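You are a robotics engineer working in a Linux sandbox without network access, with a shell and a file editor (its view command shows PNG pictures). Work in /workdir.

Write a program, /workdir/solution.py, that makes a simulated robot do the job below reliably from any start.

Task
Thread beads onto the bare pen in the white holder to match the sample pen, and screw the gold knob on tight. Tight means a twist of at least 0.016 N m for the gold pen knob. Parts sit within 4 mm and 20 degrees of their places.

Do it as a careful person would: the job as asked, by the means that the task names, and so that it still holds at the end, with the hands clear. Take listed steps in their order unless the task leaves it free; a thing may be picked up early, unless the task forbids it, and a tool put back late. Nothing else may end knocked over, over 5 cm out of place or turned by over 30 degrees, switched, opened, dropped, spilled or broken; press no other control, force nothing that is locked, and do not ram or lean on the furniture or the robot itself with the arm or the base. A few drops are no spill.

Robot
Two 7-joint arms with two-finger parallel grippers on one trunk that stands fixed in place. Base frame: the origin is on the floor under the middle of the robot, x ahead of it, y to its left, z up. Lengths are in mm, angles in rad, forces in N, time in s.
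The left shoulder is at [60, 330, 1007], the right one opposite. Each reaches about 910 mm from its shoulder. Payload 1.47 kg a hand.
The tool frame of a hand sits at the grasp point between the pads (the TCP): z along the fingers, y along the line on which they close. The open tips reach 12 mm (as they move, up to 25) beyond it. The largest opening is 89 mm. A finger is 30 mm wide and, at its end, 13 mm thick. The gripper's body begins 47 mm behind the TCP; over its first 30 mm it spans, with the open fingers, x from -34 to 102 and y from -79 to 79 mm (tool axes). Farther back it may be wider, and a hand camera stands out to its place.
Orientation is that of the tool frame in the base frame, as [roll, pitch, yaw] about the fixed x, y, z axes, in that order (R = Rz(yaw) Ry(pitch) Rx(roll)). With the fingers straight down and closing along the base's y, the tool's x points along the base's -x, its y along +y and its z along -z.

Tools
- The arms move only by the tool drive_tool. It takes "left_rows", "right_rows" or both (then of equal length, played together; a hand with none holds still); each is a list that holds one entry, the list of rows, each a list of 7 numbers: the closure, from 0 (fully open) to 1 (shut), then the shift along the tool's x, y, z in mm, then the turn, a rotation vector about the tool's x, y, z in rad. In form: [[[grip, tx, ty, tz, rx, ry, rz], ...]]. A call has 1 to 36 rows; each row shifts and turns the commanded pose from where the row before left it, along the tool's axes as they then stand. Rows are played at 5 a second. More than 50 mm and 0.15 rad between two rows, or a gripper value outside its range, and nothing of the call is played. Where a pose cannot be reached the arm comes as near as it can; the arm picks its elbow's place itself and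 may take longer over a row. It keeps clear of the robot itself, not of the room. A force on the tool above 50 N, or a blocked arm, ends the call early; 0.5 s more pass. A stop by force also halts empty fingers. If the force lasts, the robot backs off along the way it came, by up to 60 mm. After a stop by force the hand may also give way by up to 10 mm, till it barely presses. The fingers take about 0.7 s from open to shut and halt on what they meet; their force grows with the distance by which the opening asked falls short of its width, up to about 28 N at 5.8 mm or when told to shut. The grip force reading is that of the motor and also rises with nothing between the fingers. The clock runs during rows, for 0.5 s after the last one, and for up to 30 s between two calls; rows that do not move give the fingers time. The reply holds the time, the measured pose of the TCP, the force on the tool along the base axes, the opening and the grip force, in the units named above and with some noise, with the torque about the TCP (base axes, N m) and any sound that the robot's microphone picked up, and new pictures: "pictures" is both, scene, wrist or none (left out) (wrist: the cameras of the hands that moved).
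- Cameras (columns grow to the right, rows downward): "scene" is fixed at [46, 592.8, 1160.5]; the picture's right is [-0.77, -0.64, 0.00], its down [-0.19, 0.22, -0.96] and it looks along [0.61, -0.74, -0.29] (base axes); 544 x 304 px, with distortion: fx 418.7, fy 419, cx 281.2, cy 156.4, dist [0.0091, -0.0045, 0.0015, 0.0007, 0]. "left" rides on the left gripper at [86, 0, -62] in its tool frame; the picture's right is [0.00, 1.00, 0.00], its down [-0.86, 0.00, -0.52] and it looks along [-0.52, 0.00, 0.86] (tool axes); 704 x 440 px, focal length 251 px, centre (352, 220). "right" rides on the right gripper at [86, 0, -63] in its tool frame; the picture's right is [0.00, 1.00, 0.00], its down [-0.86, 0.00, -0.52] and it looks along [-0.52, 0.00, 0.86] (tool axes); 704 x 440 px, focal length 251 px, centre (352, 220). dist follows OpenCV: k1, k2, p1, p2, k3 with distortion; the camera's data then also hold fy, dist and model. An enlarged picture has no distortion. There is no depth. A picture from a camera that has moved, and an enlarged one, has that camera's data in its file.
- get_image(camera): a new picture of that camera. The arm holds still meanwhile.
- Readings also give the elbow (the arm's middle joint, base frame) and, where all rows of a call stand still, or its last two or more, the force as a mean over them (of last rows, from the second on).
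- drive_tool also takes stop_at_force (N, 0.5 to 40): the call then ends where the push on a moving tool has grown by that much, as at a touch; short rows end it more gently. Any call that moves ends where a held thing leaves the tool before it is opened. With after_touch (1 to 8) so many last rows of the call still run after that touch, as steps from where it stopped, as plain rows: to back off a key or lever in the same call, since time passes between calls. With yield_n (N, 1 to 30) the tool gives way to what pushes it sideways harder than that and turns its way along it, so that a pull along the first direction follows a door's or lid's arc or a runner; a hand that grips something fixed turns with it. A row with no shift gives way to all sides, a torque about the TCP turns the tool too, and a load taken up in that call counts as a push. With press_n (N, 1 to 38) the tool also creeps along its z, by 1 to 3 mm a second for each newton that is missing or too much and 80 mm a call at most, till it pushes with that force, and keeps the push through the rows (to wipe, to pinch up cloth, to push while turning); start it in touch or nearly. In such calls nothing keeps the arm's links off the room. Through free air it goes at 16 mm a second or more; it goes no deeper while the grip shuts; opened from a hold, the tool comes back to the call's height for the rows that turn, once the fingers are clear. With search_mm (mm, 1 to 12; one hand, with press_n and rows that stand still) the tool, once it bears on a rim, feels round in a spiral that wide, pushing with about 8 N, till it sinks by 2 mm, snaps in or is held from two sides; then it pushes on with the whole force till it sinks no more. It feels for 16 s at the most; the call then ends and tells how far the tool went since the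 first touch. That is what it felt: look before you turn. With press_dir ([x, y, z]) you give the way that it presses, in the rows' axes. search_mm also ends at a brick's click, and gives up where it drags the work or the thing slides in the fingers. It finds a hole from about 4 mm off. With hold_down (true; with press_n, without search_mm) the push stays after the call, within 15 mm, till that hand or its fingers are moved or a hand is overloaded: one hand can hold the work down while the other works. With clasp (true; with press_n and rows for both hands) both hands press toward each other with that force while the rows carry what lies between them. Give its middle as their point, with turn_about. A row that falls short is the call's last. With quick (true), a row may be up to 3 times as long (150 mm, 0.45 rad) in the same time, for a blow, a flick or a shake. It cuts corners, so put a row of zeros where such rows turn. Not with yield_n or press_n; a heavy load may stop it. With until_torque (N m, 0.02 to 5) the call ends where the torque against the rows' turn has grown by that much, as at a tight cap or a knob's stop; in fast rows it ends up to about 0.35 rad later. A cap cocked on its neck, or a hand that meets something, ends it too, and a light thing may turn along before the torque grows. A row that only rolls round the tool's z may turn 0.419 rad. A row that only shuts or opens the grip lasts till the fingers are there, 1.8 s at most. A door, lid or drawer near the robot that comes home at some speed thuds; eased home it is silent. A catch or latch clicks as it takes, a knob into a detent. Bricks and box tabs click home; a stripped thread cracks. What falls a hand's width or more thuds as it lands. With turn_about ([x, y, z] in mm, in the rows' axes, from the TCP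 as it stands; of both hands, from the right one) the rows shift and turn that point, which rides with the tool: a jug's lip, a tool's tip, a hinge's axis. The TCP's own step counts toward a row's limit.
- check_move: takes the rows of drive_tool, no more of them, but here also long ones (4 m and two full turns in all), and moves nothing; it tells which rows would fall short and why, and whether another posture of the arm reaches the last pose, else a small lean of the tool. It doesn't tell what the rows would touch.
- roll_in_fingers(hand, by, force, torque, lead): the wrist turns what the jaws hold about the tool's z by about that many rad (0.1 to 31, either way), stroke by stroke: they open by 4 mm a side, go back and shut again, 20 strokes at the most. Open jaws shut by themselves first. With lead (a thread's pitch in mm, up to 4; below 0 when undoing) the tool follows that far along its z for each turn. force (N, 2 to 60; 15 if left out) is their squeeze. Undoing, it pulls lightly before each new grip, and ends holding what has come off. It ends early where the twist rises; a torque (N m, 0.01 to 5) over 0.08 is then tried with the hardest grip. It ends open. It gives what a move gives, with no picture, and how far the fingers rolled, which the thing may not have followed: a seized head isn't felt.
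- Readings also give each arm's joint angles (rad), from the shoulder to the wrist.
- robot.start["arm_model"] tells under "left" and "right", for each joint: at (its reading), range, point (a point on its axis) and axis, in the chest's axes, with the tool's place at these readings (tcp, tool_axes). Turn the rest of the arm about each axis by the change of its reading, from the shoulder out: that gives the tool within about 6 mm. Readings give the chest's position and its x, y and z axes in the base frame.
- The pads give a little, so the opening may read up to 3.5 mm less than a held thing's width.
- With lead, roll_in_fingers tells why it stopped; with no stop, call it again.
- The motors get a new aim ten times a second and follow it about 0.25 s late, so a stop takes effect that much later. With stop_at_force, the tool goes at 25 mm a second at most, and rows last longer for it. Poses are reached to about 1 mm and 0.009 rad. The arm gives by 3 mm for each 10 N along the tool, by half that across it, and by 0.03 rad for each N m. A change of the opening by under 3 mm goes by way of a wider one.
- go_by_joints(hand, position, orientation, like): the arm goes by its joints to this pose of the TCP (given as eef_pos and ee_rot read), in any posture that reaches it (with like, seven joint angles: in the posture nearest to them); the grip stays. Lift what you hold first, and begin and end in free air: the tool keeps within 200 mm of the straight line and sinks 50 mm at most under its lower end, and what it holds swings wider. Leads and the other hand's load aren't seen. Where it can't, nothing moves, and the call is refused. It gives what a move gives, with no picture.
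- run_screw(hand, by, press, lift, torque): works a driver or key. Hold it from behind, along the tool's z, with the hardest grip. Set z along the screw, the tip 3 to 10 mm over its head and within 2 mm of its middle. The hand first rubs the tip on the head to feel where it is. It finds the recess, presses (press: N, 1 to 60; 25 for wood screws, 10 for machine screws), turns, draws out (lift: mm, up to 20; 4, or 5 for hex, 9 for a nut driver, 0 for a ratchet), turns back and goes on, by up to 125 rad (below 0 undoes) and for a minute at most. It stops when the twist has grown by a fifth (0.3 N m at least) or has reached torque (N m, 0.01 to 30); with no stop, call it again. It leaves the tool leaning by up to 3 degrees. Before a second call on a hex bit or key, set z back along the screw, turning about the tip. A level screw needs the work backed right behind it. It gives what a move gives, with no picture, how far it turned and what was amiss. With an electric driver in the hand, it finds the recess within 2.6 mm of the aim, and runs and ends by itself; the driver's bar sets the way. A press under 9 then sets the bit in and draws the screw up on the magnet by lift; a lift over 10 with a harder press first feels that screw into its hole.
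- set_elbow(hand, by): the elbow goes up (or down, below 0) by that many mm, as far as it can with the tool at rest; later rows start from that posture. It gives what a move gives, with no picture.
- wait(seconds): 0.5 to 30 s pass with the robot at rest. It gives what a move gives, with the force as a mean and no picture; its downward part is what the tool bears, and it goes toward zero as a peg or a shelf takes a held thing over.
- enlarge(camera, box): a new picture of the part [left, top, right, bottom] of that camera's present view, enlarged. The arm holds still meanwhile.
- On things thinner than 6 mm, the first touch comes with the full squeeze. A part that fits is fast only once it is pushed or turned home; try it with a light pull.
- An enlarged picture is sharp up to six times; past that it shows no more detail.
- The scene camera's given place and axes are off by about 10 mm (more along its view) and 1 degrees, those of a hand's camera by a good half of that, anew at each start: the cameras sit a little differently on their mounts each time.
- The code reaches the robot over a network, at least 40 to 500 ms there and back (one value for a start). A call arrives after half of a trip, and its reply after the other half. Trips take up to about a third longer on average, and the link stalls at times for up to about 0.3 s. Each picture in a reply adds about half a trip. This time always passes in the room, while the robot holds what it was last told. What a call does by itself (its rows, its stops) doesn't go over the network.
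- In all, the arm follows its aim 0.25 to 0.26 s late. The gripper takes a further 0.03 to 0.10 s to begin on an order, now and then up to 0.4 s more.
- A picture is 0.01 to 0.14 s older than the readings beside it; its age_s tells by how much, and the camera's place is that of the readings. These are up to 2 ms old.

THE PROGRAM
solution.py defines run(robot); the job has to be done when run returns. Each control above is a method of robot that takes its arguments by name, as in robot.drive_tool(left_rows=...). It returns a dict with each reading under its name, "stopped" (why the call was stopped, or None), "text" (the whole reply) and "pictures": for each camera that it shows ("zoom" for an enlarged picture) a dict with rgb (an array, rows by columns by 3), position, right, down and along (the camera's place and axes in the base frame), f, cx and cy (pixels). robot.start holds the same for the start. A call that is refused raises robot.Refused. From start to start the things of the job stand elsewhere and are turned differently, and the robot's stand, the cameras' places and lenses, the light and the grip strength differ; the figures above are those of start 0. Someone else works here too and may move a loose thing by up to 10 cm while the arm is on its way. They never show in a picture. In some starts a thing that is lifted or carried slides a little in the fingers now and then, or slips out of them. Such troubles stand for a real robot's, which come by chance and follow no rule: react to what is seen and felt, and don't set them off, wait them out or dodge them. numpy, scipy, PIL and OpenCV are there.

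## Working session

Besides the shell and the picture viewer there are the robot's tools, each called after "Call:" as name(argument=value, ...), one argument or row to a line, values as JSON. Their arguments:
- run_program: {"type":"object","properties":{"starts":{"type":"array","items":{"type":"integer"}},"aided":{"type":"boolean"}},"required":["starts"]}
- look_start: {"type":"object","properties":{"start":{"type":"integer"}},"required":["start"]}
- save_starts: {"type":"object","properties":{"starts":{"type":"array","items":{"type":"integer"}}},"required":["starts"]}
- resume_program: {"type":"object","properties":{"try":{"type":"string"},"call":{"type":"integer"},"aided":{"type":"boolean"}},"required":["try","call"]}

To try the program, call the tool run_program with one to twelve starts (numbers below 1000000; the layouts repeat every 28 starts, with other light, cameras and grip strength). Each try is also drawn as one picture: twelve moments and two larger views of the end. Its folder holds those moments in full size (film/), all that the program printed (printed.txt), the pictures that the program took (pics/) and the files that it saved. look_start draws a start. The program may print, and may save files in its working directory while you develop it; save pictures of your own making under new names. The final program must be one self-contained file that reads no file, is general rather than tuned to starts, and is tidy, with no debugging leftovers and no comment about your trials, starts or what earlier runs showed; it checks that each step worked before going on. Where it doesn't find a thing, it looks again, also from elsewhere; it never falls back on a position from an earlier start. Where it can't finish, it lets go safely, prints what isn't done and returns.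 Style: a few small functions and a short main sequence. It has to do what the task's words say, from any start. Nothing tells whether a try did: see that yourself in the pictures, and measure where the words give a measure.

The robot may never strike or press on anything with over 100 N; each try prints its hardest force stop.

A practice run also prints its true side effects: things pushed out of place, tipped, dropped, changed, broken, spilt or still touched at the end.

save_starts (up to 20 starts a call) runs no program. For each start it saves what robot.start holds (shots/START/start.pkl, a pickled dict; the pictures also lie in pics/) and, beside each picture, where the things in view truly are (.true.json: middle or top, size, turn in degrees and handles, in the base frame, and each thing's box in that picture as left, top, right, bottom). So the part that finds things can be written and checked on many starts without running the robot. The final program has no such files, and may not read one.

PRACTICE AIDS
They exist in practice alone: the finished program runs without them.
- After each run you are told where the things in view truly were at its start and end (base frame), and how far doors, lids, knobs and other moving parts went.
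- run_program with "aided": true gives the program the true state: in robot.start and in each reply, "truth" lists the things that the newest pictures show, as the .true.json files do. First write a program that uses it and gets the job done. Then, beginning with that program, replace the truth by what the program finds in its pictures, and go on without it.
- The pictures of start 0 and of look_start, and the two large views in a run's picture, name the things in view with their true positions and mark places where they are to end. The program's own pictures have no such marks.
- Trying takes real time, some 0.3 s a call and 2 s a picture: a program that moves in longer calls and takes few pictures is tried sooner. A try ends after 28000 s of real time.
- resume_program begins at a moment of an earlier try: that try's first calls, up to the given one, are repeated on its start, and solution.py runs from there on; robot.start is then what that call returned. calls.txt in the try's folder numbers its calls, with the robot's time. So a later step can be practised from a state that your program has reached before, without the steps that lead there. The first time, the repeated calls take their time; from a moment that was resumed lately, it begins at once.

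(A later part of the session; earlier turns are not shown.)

```bash
cd /workdir && cat src/f_arm.py src/g_plan.py
```

```text
# ---------------------------------------------------------------- the arms

OPEN = 88.9                     # the gripper's largest opening
CLEAR = 952.0                   # a height at which the hand passes over the pens
EYE = np.array([86, 0, -62])    # the camera in the tool frame
NEAREST, FARTHEST = 260, 638    # usable distances from a shoulder to its wrist
PEEK = 55                       # height over a grasp from which the part is looked at once more
LIMB = 55                       # radius of wrist and forearm


def hand_boxes(opening):
    """Low and high corners of boxes that cover the hand's +y half: pad, finger, links, knuckle, body, camera."""
    y, tip = opening / 2, 25 - max(opening - 20, 0) ** 2 / 365
    return np.array([[[-15, y - 2, tip - 40], [15, y + 6, tip]], [[-8, y, tip - 40], [8, y + 13, tip - 6]],
                     [[-14, y, -45], [14, y + 31, tip - 40]], [[-7, 0, -87], [7, 86, -43]],
                     [[-28, 0, -90], [28, 50, -46]], [[-38, 0, -200], [38, 50, -90]],
                     [[-57, 0, -120], [0, 17, -80]], [[0, 0, -125], [108, 13, -65]]])


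def box_points(boxes, count=2):
    """Points of both halves of these boxes of the hand; `count` of them along each edge in x."""
    half = np.vstack([grid(np.linspace(*box[:, 0], count), box[:, 1], box[:, 2]) for box in boxes])
    return np.vstack([half, half * [1, -1, 1]])


class Arm:
    """One arm. `pose` is where its hand reads to be, `aim` where it was last told to be."""

    def __init__(self, robot, side):
        self.robot, self.side, self.sign = robot, side, 1 if side == "left" else -1
        self.shoulder = np.array([60, 330 * self.sign, 1007])
        self.rest = Pose(np.array([380, 480 * self.sign, 1080]), lean(0, 10))
        self.opening = OPEN     # what the fingers are told with the next rows
        self.read(robot.start)
        self.first_pose = self.pose
        self.mount = self.grey = self.other = self.taken_at = None

    def read(self, reply, aim=None):
        self.pose = Pose(np.array(reply[f"{self.side}_eef_pos"]),
                         Rotation.from_euler("xyz", reply[f"{self.side}_ee_rot"]).as_matrix())
        self.width = reply[f"{self.side}_grip_width"]
        aim = aim or self.pose
        self.aim = Pose(self.pose.p + np.clip(aim.p - self.pose.p, -0.7, 0.7),
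                        self.pose.R @ rot(np.clip(rotvec(self.pose.R.T @ aim.R), -0.0045, 0.0045)))

    # -- reach and room; these take many hand poses at once

    def wrist(self, p, R):
        flange, along = p - 247 * R[..., 2], R[..., 2]
        return flange + 76 * unit(np.cross(along, np.cross(self.shoulder - flange, along)))

    def stretch(self, p, R):
        return length(self.wrist(p, R) - self.shoulder)

    def bearings(self, p, R):
        """The direction from the shoulder to the wrist, and the hand's heading against it."""
        outward = (self.wrist(p, R) - self.shoulder) @ [1, 1j, 0]
        return np.angle(outward), np.angle(R[..., 1] @ [1j, -1, 0] / outward)

    def fold(self, p, R):
        """How much steeper the hand points than the forearm. Well below zero the wrist may flip over."""
        reach = self.wrist(p, R) - self.shoulder
        forearm = np.arccos(np.minimum(length(reach) / 650, 1)) - np.arcsin(unit(reach)[..., 2]) + 0.15
        return np.arctan2(-R[..., 2, 2], (R[..., 2] * unit(reach * (1 - UP))).sum(-1)) - forearm

    def lifted(self, p, R, level=CLEAR):
        lowest = np.minimum(p[..., 2] + (R[..., 2, :] @ box_points(hand_boxes(30)).T).min(-1), self.wrist(p, R)[..., 2] - LIMB)
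        return p + np.maximum(level - lowest, 0)[..., None] * UP

    def room(self, p, R, balls, opening):
        """The least gap between the balls and the hand or forearm, as a share of the gap that is wished for."""
        local = (balls[:, :3] - p[:, None]) @ R
        local[..., 1] = abs(local[..., 1])
        gaps = [(box_distance(local, *box) - balls[:, 3]) / (4 if box[1, 2] > 0 else 10) for box in hand_boxes(opening)]
        wrist = self.wrist(p, R)
        bend = np.sqrt(np.maximum(325 ** 2 - self.stretch(p, R) ** 2 / 4, 0))
        elbow = (wrist + self.shoulder) / 2 + 0.6 * bend[:, None] * UP
        gaps += [(length(balls[:, :3] - point[:, None]) - balls[:, 3] - LIMB) / 20
                 for point in (p - 230 * R[..., 2], *np.linspace(wrist, elbow, 7))]
        return np.min(gaps, (0, 2))

    def effort(self, p, R, balls, opening):
        """How hard each pose is to come down to among the balls; infinite where it cannot be done."""
        stretch = np.array([self.stretch(p, R), self.stretch(self.lifted(p, R), R)])
        roll = abs(self.bearings(p, R)[1])
        lowest = p[:, 2] + (R[:, 2] @ box_points(hand_boxes(opening)[2:]).T).min(1)
        within = (stretch.min(0) > NEAREST) & (stretch.max(0) < FARTHEST) & (roll < 2.7) & (lowest > BOARD + 10)
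        room = np.zeros(len(p))
        room[within] = self.room(p[within], R[within], balls, opening)
        strains = [(1 - room) * 4.5, roll / 1.2, (stretch.max(0) - 570) / 25, -(self.fold(p, R) + 0.05) / 0.15]
        return np.where(room > 0.25, (np.maximum(strains, 0) ** 2).sum(0), np.inf)

    # -- moving

    def play(self, rows, goal, **limits):
        """Play rows that lead to the goal. False if the hand was stopped or fell short."""
        start, way = self.aim.p, unit(goal.p - self.aim.p)
        rows = [[float(np.clip(1 - self.opening / OPEN, 0, 1)), *map(float, row)] for row in rows]
        for first in range(0, len(rows), 36):
            reply = self.robot.drive_tool(**{f"{self.side}_rows": [rows[first:first + 36]]}, **limits)
            self.read(reply, goal)
            if reply["stopped"]:
                self.read(reply, Pose(start + way * ((self.pose.p - start) @ way), self.pose.R))
                return False
        return length(self.pose.p - goal.p) < 5 and angle_between(self.pose.R, goal.R) < 0.05

    def move(self, *goals, step=35, **limits):
        """Go in straight lines through the goals."""
        rows = []
        for start, goal in zip((self.aim, *goals), goals):
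            change = start.inverse() @ goal
            turn = rotvec(change.R)
            count = int(max(length(change.p) / step, length(turn) / (0.44 if limits.get("quick") else 0.14)) + 0.99)
            rows += [[*rot(-turn * k / count) @ change.p / count, *turn / count] for k in range(count)]
        return not rows or self.play(rows, goals[-1], **limits)

    def feel(self, start, way, distances, force=2.5):
        """Go slowly to these distances from a pose along a way. False if the hand met something."""
        return self.move(*[start.shifted(distance * way) for distance in distances], step=4.5, stop_at_force=force)

    def land(self, pose):
        """Come down to a pose from above, the last stretch by feel. False if something is in the way."""
        self.move(pose.shifted(PEEK * UP), pose.shifted(22 * UP))
        if not self.feel(pose, UP, (8, 5, 3, 2, 1, 0)):
            if self.pose.p[2] > pose.p[2] + 2.5:
                return False
            self.move(self.aim.shifted(0.7 * UP))
        return True

    def set_width(self, width):
        self.opening = width
        self.play([[0] * 6], self.aim)

    def holds(self, kind):
        return abs(self.width - kind.width) < 3.3

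    def load(self):
        """The mean downward force on the hand."""
        return -self.robot.wait(seconds=1)[f"{self.side}_force"][2]

    def drawn_in(self, pose):
        """The pose, moved toward the shoulder if the arm would be stretched there."""
        while self.stretch(pose.p, pose.R) > FARTHEST - 18:
            pose = pose.shifted(10 * unit((self.shoulder - pose.p) * (1 - UP)))
        return pose

    def way_up(self, pose):
        """The pose lifted over the pens, and a higher one from which the arm may swing by its joints."""
        low, high = (Pose(self.lifted(pose.p, pose.R, level), pose.R) for level in (CLEAR, CLEAR + 45))
        return low, self.drawn_in(high)

    def swing(self, goal):
        """Rise, swing over the pens by the joints (or, with a part, in a line) and come down. False if it fails."""
        self.move(*self.way_up(self.aim))
        low, high = self.way_up(goal)
        outward, roll = self.bearings(high.p, high.R)
        try:
            self.robot.go_by_joints(
                hand=self.side, position=high.p.tolist(), orientation=Rotation.from_matrix(high.R).as_euler("xyz").tolist(),
                like=[float(-self.sign * outward), 0, 0, 1.5, 0, 0.8, float(self.sign * roll)])
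            self.read(self.robot.wait(seconds=0.5), high)
        except self.robot.Refused:
            if not (self.taken_at and abs(roll - self.bearings(self.aim.p, self.aim.R)[1]) < 2.5 and self.move(high)):
                return False
        return length(high.p - goal.p) < 1 or self.move(low, goal)

    def park(self):
        return length(self.pose.p - self.rest.p) < 10 or self.swing(self.rest)

    def travel(self, goal):
        """Swing to the goal with the other arm out of the way; by way of the rest pose if need be."""
        return self.other.park() and (self.swing(goal) or self.park() and self.swing(goal))

    # -- seeing

    def picture(self, box):
        return self.robot.enlarge(camera=self.side, box=[int(edge) for edge in box])["pictures"]["zoom"]

    def zoom(self, point, factor=6):
        """An enlarged view round a point."""
        first = self.robot.start["pictures"][self.side]
        pixel = Camera(first, self.mount).pixels((self.first_pose @ self.pose.inverse() @ Pose(point)).p)
        size = np.array(first["rgb"].shape[1::-1])
        corner = np.clip(pixel - size / factor / 2, 0, size - size / factor).round()
        return View(self.picture(np.r_[corner, corner + (size / factor).round()]), self.mount, self.grey)


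# ---------------------------------------------------------------- the desk and where the hands go on it

# Hand poses (x, y, z, heading, tilt) from which the left camera sees the table; the right one's are mirrored.
SURVEY = [(500, 220, 1060, -10, 35), (620, 340, 1050, -75, 42), (680, 170, 1040, -60, 20),
          (560, 40, 1050, 15, 22), (470, 60, 1050, -25, 45)]
PLAY = 12       # the fingers come down this much wider than a part
WIDE = 50       # their opening between two strokes on the knob
TILTS = [-90, -20, -10, *range(0, 56, 5), 65, 75, 90]   # of a hand against a hole (degrees)
SIDES = [-12.4, -11, -8, -4, 0, 4, 8, 11, 12.4]         # of a part from the pads' middle
DRAG = 55       # how far a part that no hand can grip is drawn
DETOUR = 16     # the effort at which it pays to set a part aside and take it anew


def stack_top(beads):
    return COLLAR_Z + sum(kind.shape.height for kind in beads)


class Desk:
    """The two arms and what is known of the things on the desk."""

    def __init__(self, robot):
        self.arms = left, right = Arm(robot, "left"), Arm(robot, "right")
        left.other, right.other = right, left
        self.threaded, self.spots = [], {}
        self.board = self.pen = self.sample = None

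    def overviews(self):
        """Views of the whole table, each time from slightly other places. The first ones calibrate the cameras."""
        views = []
        for arm in self.arms:
            pictures = []
            for x, y, z, heading, tilt in SURVEY:
                aside = 0 if arm.mount is None else rng.uniform(-25, 25)
                if arm.travel(Pose(np.array([x, arm.sign * y + aside, z]), lean(arm.sign * heading, tilt))):
                    pictures.append(arm.picture([100, 0, 604, 315]))
            if len(pictures) < 3:
                raise GiveUp(f"the {arm.side} hand cannot look over the table")
            if arm.mount is None:
                arm.mount, arm.grey = calibrate(pictures), table_grey(pictures)
            views += [View(picture, arm.mount, arm.grey) for picture in pictures]
        return views

    def survey(self, kinds=(), pens=False):
        """Look for these kinds of parts afresh, and for the board and the pens if asked."""
        views = self.overviews()
        if pens:
            self.board = find_board(views)
            self.pen, self.sample = find_pens(views, stack_top(self.threaded), self.pen and (self.pen, self.sample))
        tops = [TopView(views, support + 7) for support in (TABLE, BOARD) if kinds]
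        self.spots.update({kind: spots(kind, views, tops, self.board) for kind in kinds})

    def obstacles(self, but=None):
        parts = [[*places[0], kind.shape.radius + 1] for kind, places in self.spots.items() if kind is not but]
        return np.vstack([pen_balls(self.pen, stack_top(self.threaded)), pen_balls(self.sample), *parts])

    def hidden(self, point, eyes):
        """For each eye: whether a pen stands between it and the point."""
        offs = np.array([pen.at(z) - point for pen in (self.pen, self.sample) for z in range(30, 190, 10)])
        offs = offs[length(offs[:, :2]) > 40]
        return length(np.cross(unit(eyes - point)[:, None], offs)).min(1) < 20

    def views_of(self, point, slant, tilt, factor):
        """Views of a point from above, slanting by so many degrees; each is taken from another side."""
        headings = np.arange(-120, 121, 30)
        R = lean(headings, tilt)
        away = rot(np.radians(headings)[:, None] * UP) @ [-np.tan(np.radians(slant)), 0, 1]
        eyes = point + away * (1020 + (R[0] @ EYE)[2] - point[2])
        p = eyes - R @ EYE
        costs = np.array([arm.effort(p, R, self.obstacles(), OPEN) + 9 * self.hidden(point, eyes)
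                          + length(arm.pose.p - point) / 200 for arm in self.arms])
        for which, i in zip(*np.unravel_index(np.argsort(costs, None), costs.shape)):
            arm = self.arms[which]
            if np.isfinite(costs[which, i]) and arm.travel(Pose(p[i], R[i])):
                yield arm.zoom(point, factor)


def round_rod(pen, held, height):
    """Hand poses in steps of 10 degrees round a pen that bring a held part onto its axis at this height."""
    R = pen.R @ rot(np.radians(np.arange(0, 360, 10))[:, None] * UP) @ held.R.T
    return pen.at(height) - R @ held.p, R


def rod_efforts(desk, arm, held):
    """How hard it is to thread a held part from each side. The camera has to see it from above."""
    p, R = round_rod(desk.pen, held, TIP_Z - 15)
    in_sight = held.axis[2] < -0.15 and held.axis[0] > -0.45
    return arm.effort(p, R, pen_balls(desk.sample), 34) + (0 if in_sight else np.inf)


def in_hand(tilt):
    """A part's pose in a hand that leans by so much against its hole, with the TCP on the hole's axis."""
    R = lean(0, tilt).T
    return Pose(-R[:, 2] * 11 / max(abs(R[0, 2]), 11 / 19), R)


def underside(kind, part):
    return part.p[2] + (kind.shape.points @ part.R[2]).min()


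def grasps(kind, part, board):
    """Hand poses on a part with the pads just clear of the ground.

    Gives p, R, the tilt against the hole, the margin for error and whether the pads close on corners."""
    across = kind.first + 90 + np.arange(0, 360, 30 if kind.grips == 6 else 360 / kind.grips)
    heading, flip, tilt, side = grid(across, [0] if kind is KNOB else [0, 180], TILTS, SIDES).T
    R = part.R @ lean(heading, tilt + flip)
    if abs(kind.shape.height - kind.width) < 2.5 and abs(part.axis[2]) < 0.3:   # on its side: may be taken by its ends
        turn, slope, offset = grid([-90, 90], range(0, 46, 15), SIDES).T
        R = np.r_[R, lean(np.angle(part.axis @ [1, 1j, 0], deg=True) + turn, slope)]
        tilt, side = np.r_[tilt, 0 * turn + 90], np.r_[side, offset]
    keep = (R[:, 2, 2] < -0.55) & (abs(R[:, 2, 1]) < 0.5)
    R, tilt, side = R[keep], tilt[keep], side[keep]
    p = part.p - side[:, None] * R[..., 0] - 18 * R[..., 2]
    tips = box_points(hand_boxes(kind.width + PLAY)[:2], 9) @ R.transpose(0, 2, 1)
    for _ in range(2):
        points = p[:, None] + tips
        ground = np.maximum(np.where(off_board(board, points) > 1.5, TABLE, BOARD), underside(kind, part))
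        p = p + R[..., 2] * (np.maximum(ground + 1 - points[..., 2], 0).max(1) / R[:, 2, 2])[:, None]
    points = p[:, None] + tips
    from_edge = np.where(points[..., 2] < BOARD, off_board(board, points), np.inf).min(1)
    hold = np.min([25 - ((part.p - p) * R[..., 2]).sum(1), 15 - abs(side), from_edge + 1.5], 0)
    return p, R, tilt, hold, np.ptp(kind.shape.points @ part.R.T @ R[..., 1].T, axis=0) > kind.width + 1.5


def cheapest(arms, costs, p, R):
    """The arm and the pose with the least cost, or None. There is a row of costs for each arm."""
    which, i = np.unravel_index(np.argmin(costs), np.shape(costs))
    note('   cheapest', np.min(costs), which)
    return (arms[which], Pose(p[i], R[i])) if np.isfinite(np.min(costs)) else None


def plan_grasp(desk, kind, part, failed, stay=None):
    """The arm and hand pose that suit both taking the part and threading it, or None.

    Grasps like the failed ones are shunned, and those near the present pose of the arm `stay` are liked."""
    p, R, tilt, hold, corners = grasps(kind, part, desk.board)
    costs = 2 * np.maximum(6 - hold, 0) ** 1.3 + abs(tilt - 10) / 15 + 5 * abs(R[:, 2, 1]) + 7 * corners
    costs = np.where(hold > np.where(corners | (kind.grips == 36), 2.5, 0.5), costs, np.inf)
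    costs += 6 * desk.hidden(part.p, p + R @ EYE + PEEK * UP)
    costs += sum(4 * (R[..., 1] @ grasp.R[:, 1]) ** 10 + 6 * (length(p - grasp.p) < 2.5) for grasp in failed)
    totals = []
    for arm in desk.arms:
        at_rod = np.array([min(rod_efforts(desk, arm, in_hand(angle)).min(), DETOUR) for angle in TILTS])
        total = costs + at_rod[np.searchsorted(TILTS, tilt)]
        if stay:
            total += 4 * (angle_between(R, stay.pose.R) if arm is stay else 2)
        usable = np.isfinite(total)
        total[usable] += arm.effort(p[usable], R[usable], desk.obstacles(but=kind), kind.width + PLAY)
        totals.append(total)
    if len(p): which, i = np.unravel_index(np.argmin(totals), np.shape(totals)); note('plan', kind.name, which, 'cost', np.min(totals), 'tilt', tilt[i], 'hold', hold[i], 'held', R[i].T @ (part.p - p[i]), 'roll', desk.arms[which].bearings(p[i], R[i])[1])
    return cheapest(desk.arms, totals, p, R) if len(p) else None


def crowding(desk, kind, places, axes=UP):
    """How poor these places are for a part: near things or the board's edge, or far or facing away from the arm."""
    balls = desk.obstacles(but=kind)
    gaps = length(places[:, None, :2] - balls[:, :2]) - balls[:, 3]
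    from_edge = abs((abs((places - desk.board.p) @ desk.board.R)[:, :2] - BOARD_HALF).max(1))
    home = min((arm.shoulder for arm in desk.arms), key=lambda point: length(point - desk.pen.p)) - places
    return (15 * np.exp(-gaps / np.where(balls[:, 2] > BOARD + 15, 50, 20)).max(1) + 10 * np.exp(-from_edge / 15)
            + length(home) / 40 - 8 * (axes * unit(home)).sum(-1))


def plan_set_down(desk, arm, kind, held):
    """The hand pose that sets a held part down on a free spot of the board, lying as it did."""
    part = arm.taken_at @ held
    x, y, turn = grid(range(-70, 71, 20), range(-140, 141, 20), np.radians(range(-150, 181, 30))).T
    places = desk.board.p + np.c_[x, y, 0 * x + part.p[2] - underside(kind, part)] @ desk.board.R.T
    R = rot(turn[:, None] * UP) @ arm.taken_at.R
    p = places - R @ held.p
    costs = arm.effort(p, R, desk.obstacles(but=kind), kind.width + PLAY) + crowding(desk, kind, places, R @ held.axis)
    return cheapest([arm], [costs], p, R)


def plan_drag(desk, kind, part):
    """The arm and the pose of its open hand with one finger beside a part, to draw it sideways into the open."""
    heading, tilt, side = grid(range(0, 360, 5), range(0, 36, 5), [-1, 1]).T
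    R = lean(heading, tilt)
    way, ground = side[:, None] * R[..., 1], underside(kind, part)
    corner = np.r_[part.p[:2], ground + 1] - 4 * np.cross(R[..., 1], UP) + (OPEN / 2 - kind.shape.radius - 3) * way
    p = corner - R @ [-15, 0, 12]
    tips = p[:, None] + box_points(hand_boxes(OPEN)[:1]) @ R.transpose(0, 2, 1)
    swept = np.hstack([tips, tips + DRAG * way[:, None], part.p + (DRAG + 10) * way[:, None]])
    blocked = (off_board(desk.board, swept).min(1) < 2) & (ground < BOARD - 1)
    costs = [sum(arm.effort(p + k * way, R, desk.obstacles(but=kind), OPEN) for k in (0, DRAG / 2, DRAG)) / 2
             + crowding(desk, kind, part.p + DRAG * way) + np.where(blocked, np.inf, 0) for arm in desk.arms]
    return cheapest(desk.arms, costs, p, R)


def plan_strokes(desk, knob):
    """The arm, its first pose on the knob and the angle (rad) through which it can turn the knob at a time."""
    options = []
    for arm, tilt in product(desk.arms, range(0, 61, 5)):
        p, R = round_rod(knob, in_hand(tilt), 0)
        effort = arm.effort(p, R, pen_balls(desk.sample), WIDE)
        for first, steps in product(range(36), range(2, 25)):
            cost = effort[first - np.arange(steps + 1)].max() + 150 / steps + tilt / 6
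            options.append((cost, arm, Pose(p[first], R[first]), np.radians(10 * steps)))
    cost, *plan = min(options, key=lambda option: option[0])
    note('strokes', cost, plan[0].side, plan[2], np.degrees(np.arccos(min(1, -plan[1].axis @ knob.axis))))
    if not np.isfinite(cost):
        raise GiveUp("no hand can turn the knob")
    return plan
```

```bash
cd /workdir && cat src/h_task.py
```

```text
# ---------------------------------------------------------------- the job

GAP = 8                             # between a held part and the rod's tip before threading
NUDGES = [0, -1.2, 1.2, -2.4, 2.4]  # where the hole is tried, along the camera's heading
PITCH, THREAD = 0.7, 4.2            # pitch and length of the knob's thread
PRESS = 3                           # how much deeper the hand aims while it turns the knob, to keep the holder down


def read_sample(desk):
    """The beads of the sample pen from the bottom up; they have to fill the rod."""
    for _ in range(2):
        for view in islice(desk.views_of(desk.sample.at(110), 45, 50, 2.5), 4):
            order = beads_on(desk.sample, view, TIP_Z - 12)
            if len(set(order)) == len(order) and 3 < TIP_Z - stack_top(order) < 12:
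                return order
        desk.survey(pens=True)
    raise GiveUp("the sample pen could not be read")


def find(desk, kind):
    """A close view of a loose part and its pose in that view."""
    for count, strictness in ((3, 1), (5, 1), (7, 0.87), (9, 0.75)):
        if count > 3:
            desk.survey([kind])
        for place in desk.spots[kind][:count]:
            for view in islice(desk.views_of(place, 25, 35, 6), 1):
                if pose := locate(kind, view, place, strictness):
                    desk.spots[kind] = pose.p[None]
                    return view, pose
    raise GiveUp(f"the {kind.name} was not found")


def approach(desk, kind, failed):
    """Bring a hand over a part and look again. Gives the arm, the grasp and the part's pose, or None."""
    sightings = [find(desk, kind)]
    part = at_rest(kind, sightings, desk.board)
    plan = plan_grasp(desk, kind, part, failed)
    for _ in range(3):
        if not plan:
            return drag(desk, kind, part)
        arm, grasp = plan
        failed.append(grasp)
        arm.opening = kind.width + 30
        if not arm.travel(grasp.shifted(PEEK * UP)):
            return None
        view = arm.zoom(part.p)
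        if not (pose := locate(kind, view, part.p, 0.7)):
            return None
        sightings.append((view, pose))
        part = at_rest(kind, sightings, desk.board)
        plan = plan_grasp(desk, kind, part, failed[:-1], stay=arm)
        if plan and plan[0] is arm and angle_between(plan[1].R, grasp.R) < 0.3:
            return *plan, part
    return None


def drag(desk, kind, part):
    """Draw a part that no hand can grip out of its corner with one finger."""
    if not (plan := plan_drag(desk, kind, part)):
        raise GiveUp(f"no hand can reach the {kind.name}")
    arm, start = plan
    way = start.R[:, 1] * np.sign((start.p - part.p) @ start.R[:, 1])
    arm.opening = OPEN
    if arm.travel(start.shifted(PEEK * UP)) and arm.land(start):
        arm.feel(arm.aim, way, range(3, DRAG, 3), force=4)
        desk.spots[kind] = (part.p + max((arm.pose.p - start.p) @ way - 3, 0) * way)[None]
        arm.move(arm.aim.shifted(3 * UP - 4 * way))


def grip(arm, grasp, kind, part):
    """Come down on a part and grip it. Gives its pose in the hand, or None."""
    arm.opening = kind.width + PLAY
    if not arm.land(grasp):
        return None
    arm.set_width(kind.width - 5)
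    if not arm.holds(kind):
        arm.set_width(kind.width + PLAY)
        return None
    arm.taken_at = arm.aim
    held = arm.pose.inverse() @ part
    upside_down = kind is not KNOB and held.axis[2] > 0
    return Pose(held.p * [1, 0, 1], held.R @ rot([np.pi * upside_down, 0, 0]))


def set_down(arm, pose):
    """Set what the hand holds down with the hand at this pose, or else straight below where it is."""
    if arm.taken_at and arm.width > arm.opening + 1.5:
        if arm.travel(pose.shifted(PEEK * UP)):
            arm.land(pose)
        else:
            arm.feel(arm.aim, -UP, [arm.aim.p[2] - TABLE])
        arm.set_width(arm.width + PLAY)
    arm.taken_at = None


def pick(desk, kind, failed):
    """Take a part in a way that lets it be threaded. Gives the arm and the part's pose in its hand."""
    for _ in range(8):
        if not (over := approach(desk, kind, failed)):
            continue
        arm, grasp, part = over
        if not (held := grip(arm, grasp, kind, part)):
            continue
        if np.isfinite(rod_efforts(desk, arm, held).min()):
            return arm, held
        _, spot = plan_set_down(desk, arm, kind, held) or (arm, grasp)
        set_down(arm, spot)
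        desk.spots[kind] = (spot @ held).p[None]
        failed.clear()
    raise GiveUp(f"the {kind.name} could not be picked up")


def find_tip(desk, arm, kind, held):
    """Carry a part over the bare pen and set the pen's place by its tip. Gives a hand pose there, or None."""
    for attempt in range(5):
        efforts = rod_efforts(desk, arm, held)
        if not np.isfinite(efforts.min()):
            break
        p, R = round_rod(desk.pen, held, TIP_Z + 25)
        i = np.argmin(efforts + 2 * attempt * rng.random(len(p)))
        over, aside = Pose(arm.lifted(p[i], R[i]), R[i]), R[i, :, 1]
        views = []
        for go, side in ((arm.travel, -50), (arm.move, 50)):
            if not (go(arm.drawn_in(over.shifted(side * aside + 35 * np.cross(aside, UP)))) and arm.holds(kind)):
                break
            views.append(arm.zoom(desk.pen.at(TIP_Z)))
        if not arm.holds(kind):
            return None
        if len(views) == 2 and (tip := rod_tip(views, desk.pen)) is not None:
            desk.pen = desk.pen.shifted(tip - desk.pen.at(TIP_Z))
            return over
        if len(views) == 2 and attempt % 2:
            desk.survey(pens=True)
    return None


def on_axis(hand, pen, held, height):
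    """The pose nearest to that of the hand which has the held part upright on the pen's axis."""
    R = turn_onto(hand.R @ held.axis, pen.axis) @ hand.R
    return Pose(pen.at(height) - R @ held.p, R)


def line_ups(desk, kind):
    """Fetch a part and line it up over the rod, again and again until the caller is content.

    Yields the arm and the hand pose at which the part's lower end is level with the tip."""
    level, failed = TIP_Z + kind.shape.height / 2, []
    for _ in range(6):
        arm, held = pick(desk, kind, failed)
        nudges = list(NUDGES)
        for _ in range(7):
            if not (nudges and (over := find_tip(desk, arm, kind, held))):
                break
            arm.move(over, on_axis(over, desk.pen, held, level + GAP))
            if not arm.holds(kind):
                break
            guess = arm.pose @ held
            seen = arm.pose.inverse() @ follow(kind, arm.zoom(guess.p, 5), guess)
            note('held', held.p, held.axis, 'seen', seen.p, seen.axis)
            if seen.axis @ held.axis < 0.99:    # it has turned in the fingers
                held = seen
                continue
            start = on_axis(arm.aim, desk.pen, seen, level)
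            start = start.shifted(nudges.pop(0) * np.cross(start.R[:, 1], desk.pen.axis))
            arm.move(start.shifted(5 * desk.pen.axis))
            if not arm.holds(kind):
                break
            yield arm, start
            if not arm.taken_at:
                break
            arm.move(start.shifted(GAP * desk.pen.axis), step=8)
        set_down(arm, arm.taken_at)
    raise GiveUp(f"the {kind.name} could not be put on the rod")


def release(arm, kind, pen):
    """Let go of a part on the rod and draw the hand up along the pen."""
    arm.set_width(kind.width + PLAY)
    arm.taken_at = None
    arm.move(arm.aim.shifted(45 * pen.axis), step=23)


def carries(desk, kind):
    """Whether the bare pen shows this bead on top of those threaded before."""
    views = islice(desk.views_of(desk.pen.at(110), 45, 50, 2.5), 4)
    return any(kind in beads_on(desk.pen, view, stack_top(desk.threaded + [kind]))[-2:] for view in views)


def thread_bead(desk, kind):
    depth = min(kind.shape.height + 15, TIP_Z - stack_top(desk.threaded) - 4)
    for arm, start in line_ups(desk, kind):
        arm.feel(start, -desk.pen.axis, np.r_[-3:5:1.2, np.linspace(7, depth, 6)], force=3.5)
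        note('depth', (start.p - arm.pose.p) @ desk.pen.axis, depth)
        if (start.p - arm.pose.p) @ desk.pen.axis > 7 or not arm.holds(kind):
            release(arm, kind, desk.pen)
            if carries(desk, kind):
                break
    desk.threaded.append(kind)
    del desk.spots[kind]


def arc(knob, hand, angle, step, press=0.0):
    """The poses of a hand that turns clockwise about the knob's axis, down its thread and so much deeper."""
    local = knob.inverse() @ hand
    return [knob @ Pose(-(press + PITCH * turn / (2 * np.pi)) * UP, rot(-turn * UP)) @ local
            for turn in np.linspace(0, angle, int(abs(angle) / step) + 2)]


def turn_between(before, after, axis, period=2 * np.pi):
    """How far something has turned clockwise about an axis."""
    return (rotvec(before.R @ after.R.T) @ axis + 0.4) % period - 0.4


def start_knob(desk):
    """Set the knob on the rod and turn it till a light pull no longer lifts it off."""
    for arm, start in line_ups(desk, KNOB):
        pen, own_load = desk.pen, arm.load()
        if arm.feel(start, -pen.axis, np.r_[-3:6:0.7]):
            continue
        note('knob depth', (start.p - arm.pose.p) @ pen.axis)
        arm.move(*arc(pen, arm.aim, 0.2, 0.05))
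        seated = arm.aim
        caught = not arm.feel(seated, pen.axis, np.r_[0.6:6:0.6], force=3) or arm.load() > own_load + 2
        note('caught', caught, own_load)
        if caught and arm.holds(KNOB):
            arm.move(seated.shifted(0.7 * pen.axis))
            return release(arm, KNOB, pen)


def knob_grips(desk):
    """Take hold of the knob for one stroke after the other, each time where the pen is seen to stand.

    Yields the arm, the angle through which it can turn and the step (rad) at which it does so smoothly."""
    for _ in range(4):
        knob = Pose(desk.pen.at(KNOB_Z), desk.pen.R)
        arm, first, sweep = plan_strokes(desk, knob)
        step = 0.3 / (1 + 3.5 * length(first.axis + knob.axis))
        grasp, last = knob.inverse() @ first, arc(knob, first, sweep, step)[-1]
        arm.opening = WIDE
        ready = arm.travel(last.shifted(22 * knob.axis)) and arm.feel(last, knob.axis, (4, 2, 0))
        while ready:
            views = [arm.zoom(desk.pen.at(110), 2)]
            arm.move(*arc(knob, first, turn_between(first, arm.aim, knob.axis), 2 * step)[::-1], quick=True)
            if not (pen := track(desk.pen, views + [arm.zoom(desk.pen.at(110), 2)])):
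                break
            desk.pen, knob = pen, Pose(pen.at(KNOB_Z), turn_onto(knob.axis, pen.axis) @ knob.R)
            first = knob @ grasp
            arm.move(first)
            arm.set_width(KNOB.width - 5)
            if ready := arm.holds(KNOB):
                yield arm, sweep, step
            arm.set_width(WIDE)
            knob = Pose(desk.pen.at(KNOB_Z), knob.R)
            first = knob @ grasp
        desk.survey(pens=True)


def put_back(arm, pen, angle, step, shift):
    """Lift the pen a little by its tight knob and set it down shifted, and turned anticlockwise by this angle."""
    first = arm.aim
    arm.set_width(WIDE)
    arm.move(*arc(pen, first, angle, 2 * step), quick=True)
    arm.set_width(KNOB.width - 6)
    arm.feel(arm.aim, pen.axis, [11], force=10)
    arm.move(*arc(pen, first, angle, 0.05, -11)[::-1], first.shifted(11 * pen.axis + shift), step=4)
    arm.feel(first.shifted(shift), pen.axis, np.r_[10:-2:-1])
    return Pose(pen.p + shift, pen.R @ rot(angle * UP))


def tighten_knob(desk, stood):
    """Turn the knob down its thread, then gently on until it keeps stopping the hand or taking the holder along.

    The holder is left about as it stood."""
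    to_go, askew, firm = 2 * np.pi * THREAD / PITCH - 1.5, 0.0, 0
    before, turned, gentle, free = stood, 0.0, False, True
    for arm, sweep, step in islice(knob_grips(desk), 80):
        pen, hand = desk.pen, arm.aim
        along, shift = turn_between(before, pen, pen.axis, np.pi / 2), (stood.p - pen.p) * (1 - UP)
        to_go, askew = to_go - max(turned - along, 0), askew + along
        firm = firm + 1 if gentle and (not free or along > 0.6 * turned) else 0
        tight = firm >= (2 if turned - along < 0.1 else 4)
        note('stroke', 'turned', turned, 'along', along, 'to_go', to_go, 'askew', askew, 'free', free, 'firm', firm, 'shift', length(shift))
        if tight and askew < 0.3 and length(shift) < 35:
            return release(arm, KNOB, pen)
        if tight:
            angle = np.clip(askew + 0.1, 0, sweep)
            desk.pen = before = put_back(arm, pen, angle, step, shift * (length(shift) > 25))
            askew, turned, gentle = askew - angle, 0.0, False
            continue
        gentle = to_go < 0.2
        angle, step = (min(sweep, 0.3 if firm else 0.7), 0.03) if gentle else (min(sweep, to_go), step)
        way = arc(pen, hand, angle, step, PRESS)
        free = arm.move(*way, way[-1].shifted(PRESS * pen.axis), quick=not gentle, until_torque=0.05 if gentle else 0.2)
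        before, turned = pen, turn_between(hand, arm.pose, pen.axis)
    raise GiveUp("the knob did not come tight")


def run(robot):
    desk = Desk(robot)
    left_to_do = "threading the beads and screwing the knob on"
    try:
        desk.survey(BEADS + [KNOB], pens=True)
        for kind in read_sample(desk):
            thread_bead(desk, kind)
        left_to_do, stood = "screwing the knob on", desk.pen
        start_knob(desk)
        tighten_knob(desk, stood)
    except (GiveUp, robot.Refused) as reason:
        print(f"Not done: {left_to_do} ({reason}).")
    for arm in desk.arms:
        set_down(arm, arm.taken_at)
        if arm.opening < KNOB.width:
            arm.set_width(KNOB.width + PLAY)
        arm.park()
```

```bash
cd /workdir && cat mk.sh lg.py rl.py dev/debug.py dev/resume.py; ls runs | tail -30; cat t22.py t23.py
```

```text
cat src/*.py dev/debug.py $1 > solution.py; python -m py_compile solution.py
import sys,re
# compact log: lg.py run [from_call [to_call]] 
run=sys.argv[1]; a=int(sys.argv[2]) if len(sys.argv)>2 else 0; b=int(sys.argv[3]) if len(sys.argv)>3 else 10**6
skip=('cheapest','find_board','spots')
for l in open(f'runs/{run}/debug.txt'):
    m=re.match(r'\[(\d+) (\d+)s\]\s*(.*)',l)
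    if not m: print(l.rstrip()); continue
    n=int(m[1]); t=m[3]
    if not a<=n<=b or t.startswith(skip): continue
    t=re.sub(r'stopped stopped in (row \d+) \((\w)\w+ hand\): the (\w+).*?(\[.*)',r'STOP \1 \2 \3 \4',t)
    t=re.sub(r'(\d\.\d)\d+',r'\1',t) if not t.startswith(('stroke','STOP')) and 'ax[' not in t and 'held' not in t else t
    t=re.sub(r'\s+',' ',t).replace('[ ','[').replace(' ]',']').replace('.0,',',').replace('.0]',']').replace(' bead','').replace('round ','').replace('hexagon ','')
    print(n,t[:170])
from ev import *
KINDS={k.name:k for k in BEADS+[KNOB]}
def unplain(x):
    if isinstance(x,dict) and 'png' in x:
        rgb=cv2.imdecode(x['png'],1); a=x['axes']
        v=View(dict(rgb=rgb,position=x['eye'],right=a[:,0],down=a[:,1],along=a[:,2],f=x['f'],cx=x['centre'][0]+.5,cy=x['centre'][1]+.5),grey=x['grey']); v.rgb=rgb; v.n=x['n']; return v
    if isinstance(x,tuple) and len(x)==3 and x[0]=='pose': return Pose(x[1],x[2])
    if isinstance(x,str): return KINDS.get(x,x)
    if isinstance(x,list): return [unplain(y) for y in x]
    return x
def entries(run,name):
    for n,a,r,t in pickle.load(open(f'{run}/log.pkl','rb')):
        if n==name: yield unplain(a),unplain(r),t
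def vcrop(v,shape,pose,half=14,size=190,g=.55):
    c=v.pixels(pose.p); h=half*v.f/((pose.p-v.eye)@v.axes[:,2]); k=size/(2*h); off=c-h
    im=cv2.warpAffine(np.ascontiguousarray(v.rgb[...,::-1]),np.array([[k,0,(-off[0]+.5)*k-.5],[0,k,(-off[1]+.5)*k-.5]]),(size,size),flags=cv2.INTER_CUBIC)
    im=np.uint8(255*(im/255)**g)
    if shape is not None: draw(im,shape,v,pose,k,off)
    return im
if __name__=='__main__':
    ims=[];L=[]
    for run in sys.argv[2:]:
        if 'f' in sys.argv[1]:
            for (k,v,g),r,t in entries(run,'follow'): ims.append(vcrop(v,k.shape,r,15,200)); L.append(v.n)
        if 'r' in sys.argv[1]:
            for (vs,pen),r,t in entries(run,'rod_tip'):
                for v in vs: ims.append(vcrop(v,ROD_END,Pose(r if r is not None else pen.at(TIP_Z),pen.R),9,200)); L.append(v.n)
        if 'l' in sys.argv[1]:
            for (k,v,p,*_),r,t in entries(run,"locate"): ims.append(vcrop(v,k.shape if r else None,r or Pose(p),18,200)); L.append(v.n)
    mont(ims,7,labels=L)


# ======== development hooks
import pickle, time, traceback
np.set_printoptions(precision=2, suppress=True, linewidth=200)
_LOG, _F, _S = [], open('debug.txt', 'w'), dict(t=0, truth={}, n=0)
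def _fmt(x): return f'{x:.2f}' if isinstance(x, float) else str(x)
def note(*a): print(f"[{_S['n']} {_S['t']:.0f}s]", *map(_fmt, a), file=_F, flush=True)
class _Robot:
    def __init__(s, r): s.r, s.start, s.Refused = r, r.start, r.Refused
    def __getattr__(s, name):
        def call(**k):
            try: r = getattr(s.r, name)(**k)
            except s.Refused as e: note('REFUSED', name, str(e)[:200], k if name == 'go_by_joints' else ''); raise
            _S['n'] += 1; _S['t'] = r.get('time_s', _S['t'])
            for t in r.get('truth') or []:
                if 'size' in t: _S['truth'][t['name']] = t
            extra = [l for l in r['text'].split('\n') if any(w in l for w in ('sound', 'heard', 'short', 'microphone'))]
            if name == 'drive_tool':
                side = 'left' if 'left_rows' in k else 'right'; _S['last'] = r
                if r['stopped']: note('   stopped', str(r['stopped'])[:70], np.array(r[side + '_force']), np.array(r[side + '_moment']))
            if extra: note('   text', extra)
            for side in ('left', 'right'):
                q = r.get(side + '_joint angles')
                if q:
                    odd = abs(q[4]) > 1.5 or q[5] < -0.3 or abs(q[2]) > 1.0
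                    if odd and name in ('drive_tool', 'go_by_joints') and q != _S.get('q' + side) and (k.get('hand') == side or side + '_rows' in k) and not k.get('quick') and length(np.array(q) - _S.get('q' + side, 0)) > 0.25: note('   posture', side, np.array(q), 'z', r[side + '_eef_pos'][2]); _S['q' + side] = q
            return r
        return call
def _keep(v): return dict(png=v.png, eye=v.eye, axes=v.axes, f=v.f, centre=v.centre, grey=v.grey, n=v.n)
_vi = View.__init__
def _init(s, picture, mount=np.zeros(6), grey=np.zeros(3)):
    _vi(s, picture, mount, grey); s.grey = grey; s.n = _S['n']; s.rgb = picture['rgb']
View.__init__ = _init
View.png = property(lambda s: cv2.imencode('.png', s.rgb)[1])
def _plain(x):
    if isinstance(x, View): return _keep(x)
    if isinstance(x, Pose): return ('pose', x.p, x.R)
    if isinstance(x, Kind): return x.name
    if isinstance(x, (list, tuple)): return [_plain(y) for y in x]
    return x
def _show(x):
    if isinstance(x, Pose): return f'{x.p} ax{x.axis}'
    if isinstance(x, (list, tuple)): return ' '.join(_show(y) for y in x)
    if isinstance(x, Kind): return x.name[:3]
    return _fmt(x)
def _wrap(name, keep=True):
    f = globals()[name]
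    def g(*a):
        r = f(*a); tr = ''
        key = 'bare pen stand' if name in ('rod_tip', 'track') else a[0].name.replace('gold', 'gold pen') if isinstance(a[0], Kind) else None
        if key in _S['truth']: t = _S['truth'][key]; tr = f"TRUE {t['centre']} tilt {t['tilt']}"
        if name == 'track' and r and tr:
            k = _S['truth']['gold pen knob']; yaw = np.degrees(np.arctan2(r.R[1, 0], r.R[0, 0]))
            note('  track knob', r.at(KNOB_Z).round(1), 'err', (r.at(KNOB_Z) - k['centre']).round(1), 'tilt', float(np.degrees(np.arccos(min(1, r.axis[2])))), t['tilt'], 'yaw', t['yaw'], 'err', float((yaw - t['yaw'] + 45) % 90 - 45), 'kyaw', k['yaw'])
        else: note('  ' + name, '->', _show(r), tr)
        if keep: _LOG.append((name, _plain(a), _plain(r), _S['truth'].get(key)))
        return r
    globals()[name] = g
for _n in ('locate', 'follow', 'rod_tip', 'beads_on', 'track'): _wrap(_n)
for _n in ('at_rest', 'find_pens', 'find_board'): _wrap(_n, False)
_sw = Arm.set_width
def _set_width(s, w):
    _sw(s, w)
    if w < 16.1: note('   width', s.side, w, '->', s.width, _S['last'][s.side + '_gripper_force'], np.array(_S['last'][s.side + '_force']), 'at', s.pose.p)
Arm.set_width = _set_width
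_pl = Arm.play
def _play(s, rows, goal, **k):
    ok = _pl(s, rows, goal, **k)
    if not ok and not _S['last']['stopped']: note('   OFF', s.side, s.pose.p - goal.p, float(angle_between(s.pose.R, goal.R)))
    return ok
Arm.play = _play
_sv = Desk.survey
def _survey(s, *a, **k):
    note('SURVEY', k); _sv(s, *a, **k); note('  spots', {k.name[:3]: p[0].round().tolist() for k, p in s.spots.items()}, [a.mount for a in s.arms])
Desk.survey = _survey
_run = run
def run(robot):
    try: _run(_Robot(robot))
    except Exception: note(traceback.format_exc()); print(traceback.format_exc()[-600:])
    note('END'); pickle.dump(_LOG, open('log.pkl', 'wb'))

def _run(robot):
    a = robot.get_image(camera='left'); b = robot.get_image(camera='right')
    robot.start = {**robot.wait(seconds=0.5), 'pictures': {**a['pictures'], **b['pictures']}}
    desk = Desk(robot); desk.threaded = BEADS[:7]
    for arm in desk.arms:
        if arm.width < 80: arm.set_width(WIDE); arm.move(arm.aim.shifted(50 * UP))
    desk.survey(pens=True)
    try: tighten_knob(desk, desk.pen)
    except GiveUp as e: print(e)
    for arm in desk.arms: arm.park()
027_start27
027_start4
027_start5
028_start21
029_start21
030_start21
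031_start57
031_start58
031_start59
031_start64
031_start65
031_start66
031_start67
031_start72
031_start73
031_start74
031_start75
031_start77
032_start105
032_start62
032_start63
032_start68
032_start69
032_start71
032_start79
032_start80
032_start81
032_start82
032_start83
032_start93
from ev import *
class A(Arm):
    def __init__(s,side):
        s.side,s.sign=side,1 if side=='left' else -1; s.shoulder=np.array([60,330*s.sign,1007])
T=truth(9); T['finished sample pen']=dict(centre=[762,-95,849],foot_top_z=[758,940],yaw=-90); T['cream bead board']=dict(centre=[710,35,754],yaw=-90); d=Desk.__new__(Desk); d.arms=[A('left'),A('right')]; d.threaded=[]
def pen(n): t=T[n]; return Pose(np.r_[t['centre'][:2],t['foot_top_z'][0]],rot(np.radians(t['yaw'])*UP))
d.pen,d.sample=pen('bare pen stand'),pen('finished sample pen'); b=T['cream bead board']; d.board=Pose(np.r_[b['centre'][:2],758.],rot(np.radians(b['yaw']+90)*UP))
d.spots={k:np.array([T[tn(k)]['centre']]) for k in BEADS+[KNOB] if tn(k) in T}
k=BEADS[0]
part=Pose(np.array([784.3,-36.3,763.5]),rot(np.radians(-159)*UP))
print(bool(plan_grasp(d,k,part,[])),NOTES[0])
p,R,tilt,hold,_=grasps(k,part,d.board)
for a in d.arms:
    s=np.array([a.stretch(p,R),a.stretch(a.lifted(p,R),R)]); room=a.room(p,R,d.obstacles(but=k),k.width+PLAY); roll=a.bearings(p,R)[1]
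    ok=(hold>0.5)
    score=np.minimum(room,(650-s.max(0))/20)
    for i in np.argsort(-np.where(ok,score,-99))[:8]: print(a.side,'tilt',tilt[i],'hold %.1f'%hold[i],'stretch',s[:,i].round(),'room %.2f'%room[i],'roll %.2f'%roll[i],R[i,:,2])
balls=d.obstacles(but=k); a=d.arms[0]
hd=np.degrees(np.angle(R[:,:2,1]@[1j,-1])).round()
for h in (-9,-39,-69):
  for t in (45,50,55):
    c=np.nonzero((abs(hd-h)<2)&(tilt==t))[0]; i=c[hold[c].argmax()]
    local=(balls[:,:3]-p[i])@R[i]; local[:,1]=abs(local[:,1])
    G=np.array([box_distance(local,*b)-balls[:,3] for b in hand_boxes(k.width+PLAY)])
    print(h,t,a.stretch(p[i],R[i]).round(),[(j,round(G[j].min(),1),balls[G[j].argmin()].round().tolist()) for j in range(len(G)) if G[j].min()<5])
from ev import *
class A(Arm):
    def __init__(s,side):
        s.side,s.sign=side,1 if side=='left' else -1; s.shoulder=np.array([60,330*s.sign,1007])
L=pickle.load(open('cache/layouts.pkl','rb'))
def rel(s,n):
    b=L[s]['cream bead board']; return ((np.array(L[s][n]['centre'])-b['centre'])@rot(np.radians(b['yaw']+90)*UP))*[1,1,0]
def layout(seed):
    g=np.random.default_rng(seed); d=Desk.__new__(Desk); d.arms=[A('left'),A('right')]; d.threaded=[]
    b=L[g.integers(28)]['cream bead board']; d.board=Pose(np.r_[b['centre'][:2],758.],rot(np.radians(b['yaw']+90)*UP))
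    W=lambda v:d.board.p+d.board.R@v
    d.sample=Pose(W([52,-130,0]),d.board.R)
    while 1:
        p=W(rel(g.integers(28),'bare pen stand')+g.uniform(-10,10,3)*[1,1,0])
        if length(p-d.sample.p)>90 and p[0]<820 and off_board(d.board,p,12)==0: break
    d.pen=Pose(p,rot(g.uniform(0,6.3)*UP)); parts={}; d.spots={BEADS[7]:W([-59,103,7])[None],BEADS[8]:W([2,53,6])[None]}
    for k in BEADS[:7]+[KNOB]:
        while 1:
            p=W(rel(g.integers(28),tn(k))+g.uniform(-15,15,3)*[1,1,0])
            if p[0]<800 and p[0]>460 and all(length((p-q[0])[:2])>30 for q in d.spots.values()) and all(length((p-q.p)[:2])>59 for q in(d.pen,d.sample)) and not 0<off_board(d.board,p,3)<3+k.shape.radius: break
        p[2]=(TABLE if off_board(d.board,p)>0 else BOARD)+k.shape.height/2; d.spots[k]=p[None]; parts[k]=Pose(p,rot(g.uniform(0,6.3)*UP))
    return d,parts
if __name__=='__main__':
  for seed in range(int(sys.argv[1]),int(sys.argv[2]),2):
    d,parts=layout(seed); o=[]; t=time.time()
    for k,part in parts.items():
        near=min(length((part.p-q.p)[:2]) for q in(d.pen,d.sample))
        if near<130 or part.p[0]>740:
            P=plan_grasp(d,k,part,[]); n=NOTES[-2]
            info=f"{k.name[:2]}{part.p[:2].round()} pen{(part.p-d.pen.p)[:2].round()} sam{(part.p-d.sample.p)[:2].round()}"
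            if P is None:
                D=plan_drag(d,k,part)
                if D is None: o.append('FAIL '+info)
                else:
                    w=D[1].R[:,1]*np.sign((D[1].p-part.p)@D[1].R[:,1]); o.append(('drag ' if plan_grasp(d,k,part.shifted(50*w),[]) else 'DRAGFAIL ')+info)
            elif not np.isfinite(rod_efforts(d,P[0],in_hand(n[6])).min()):
                P[0].taken_at=P[1]; h=P[1].inverse()@part; o.append('relay ' if plan_set_down(d,P[0],k,h) else 'RELAYFAIL ')
        d.spots.pop(k); d.threaded.append(k)
    try: plan_strokes(d,Pose(d.pen.at(TIP_Z+7),d.pen.R))
    except GiveUp: o.append('STROKEFAIL')
    print(seed,d.pen.p[:2].round(),' | '.join(o),'%.0fs'%(time.time()-t),flush=True)
```

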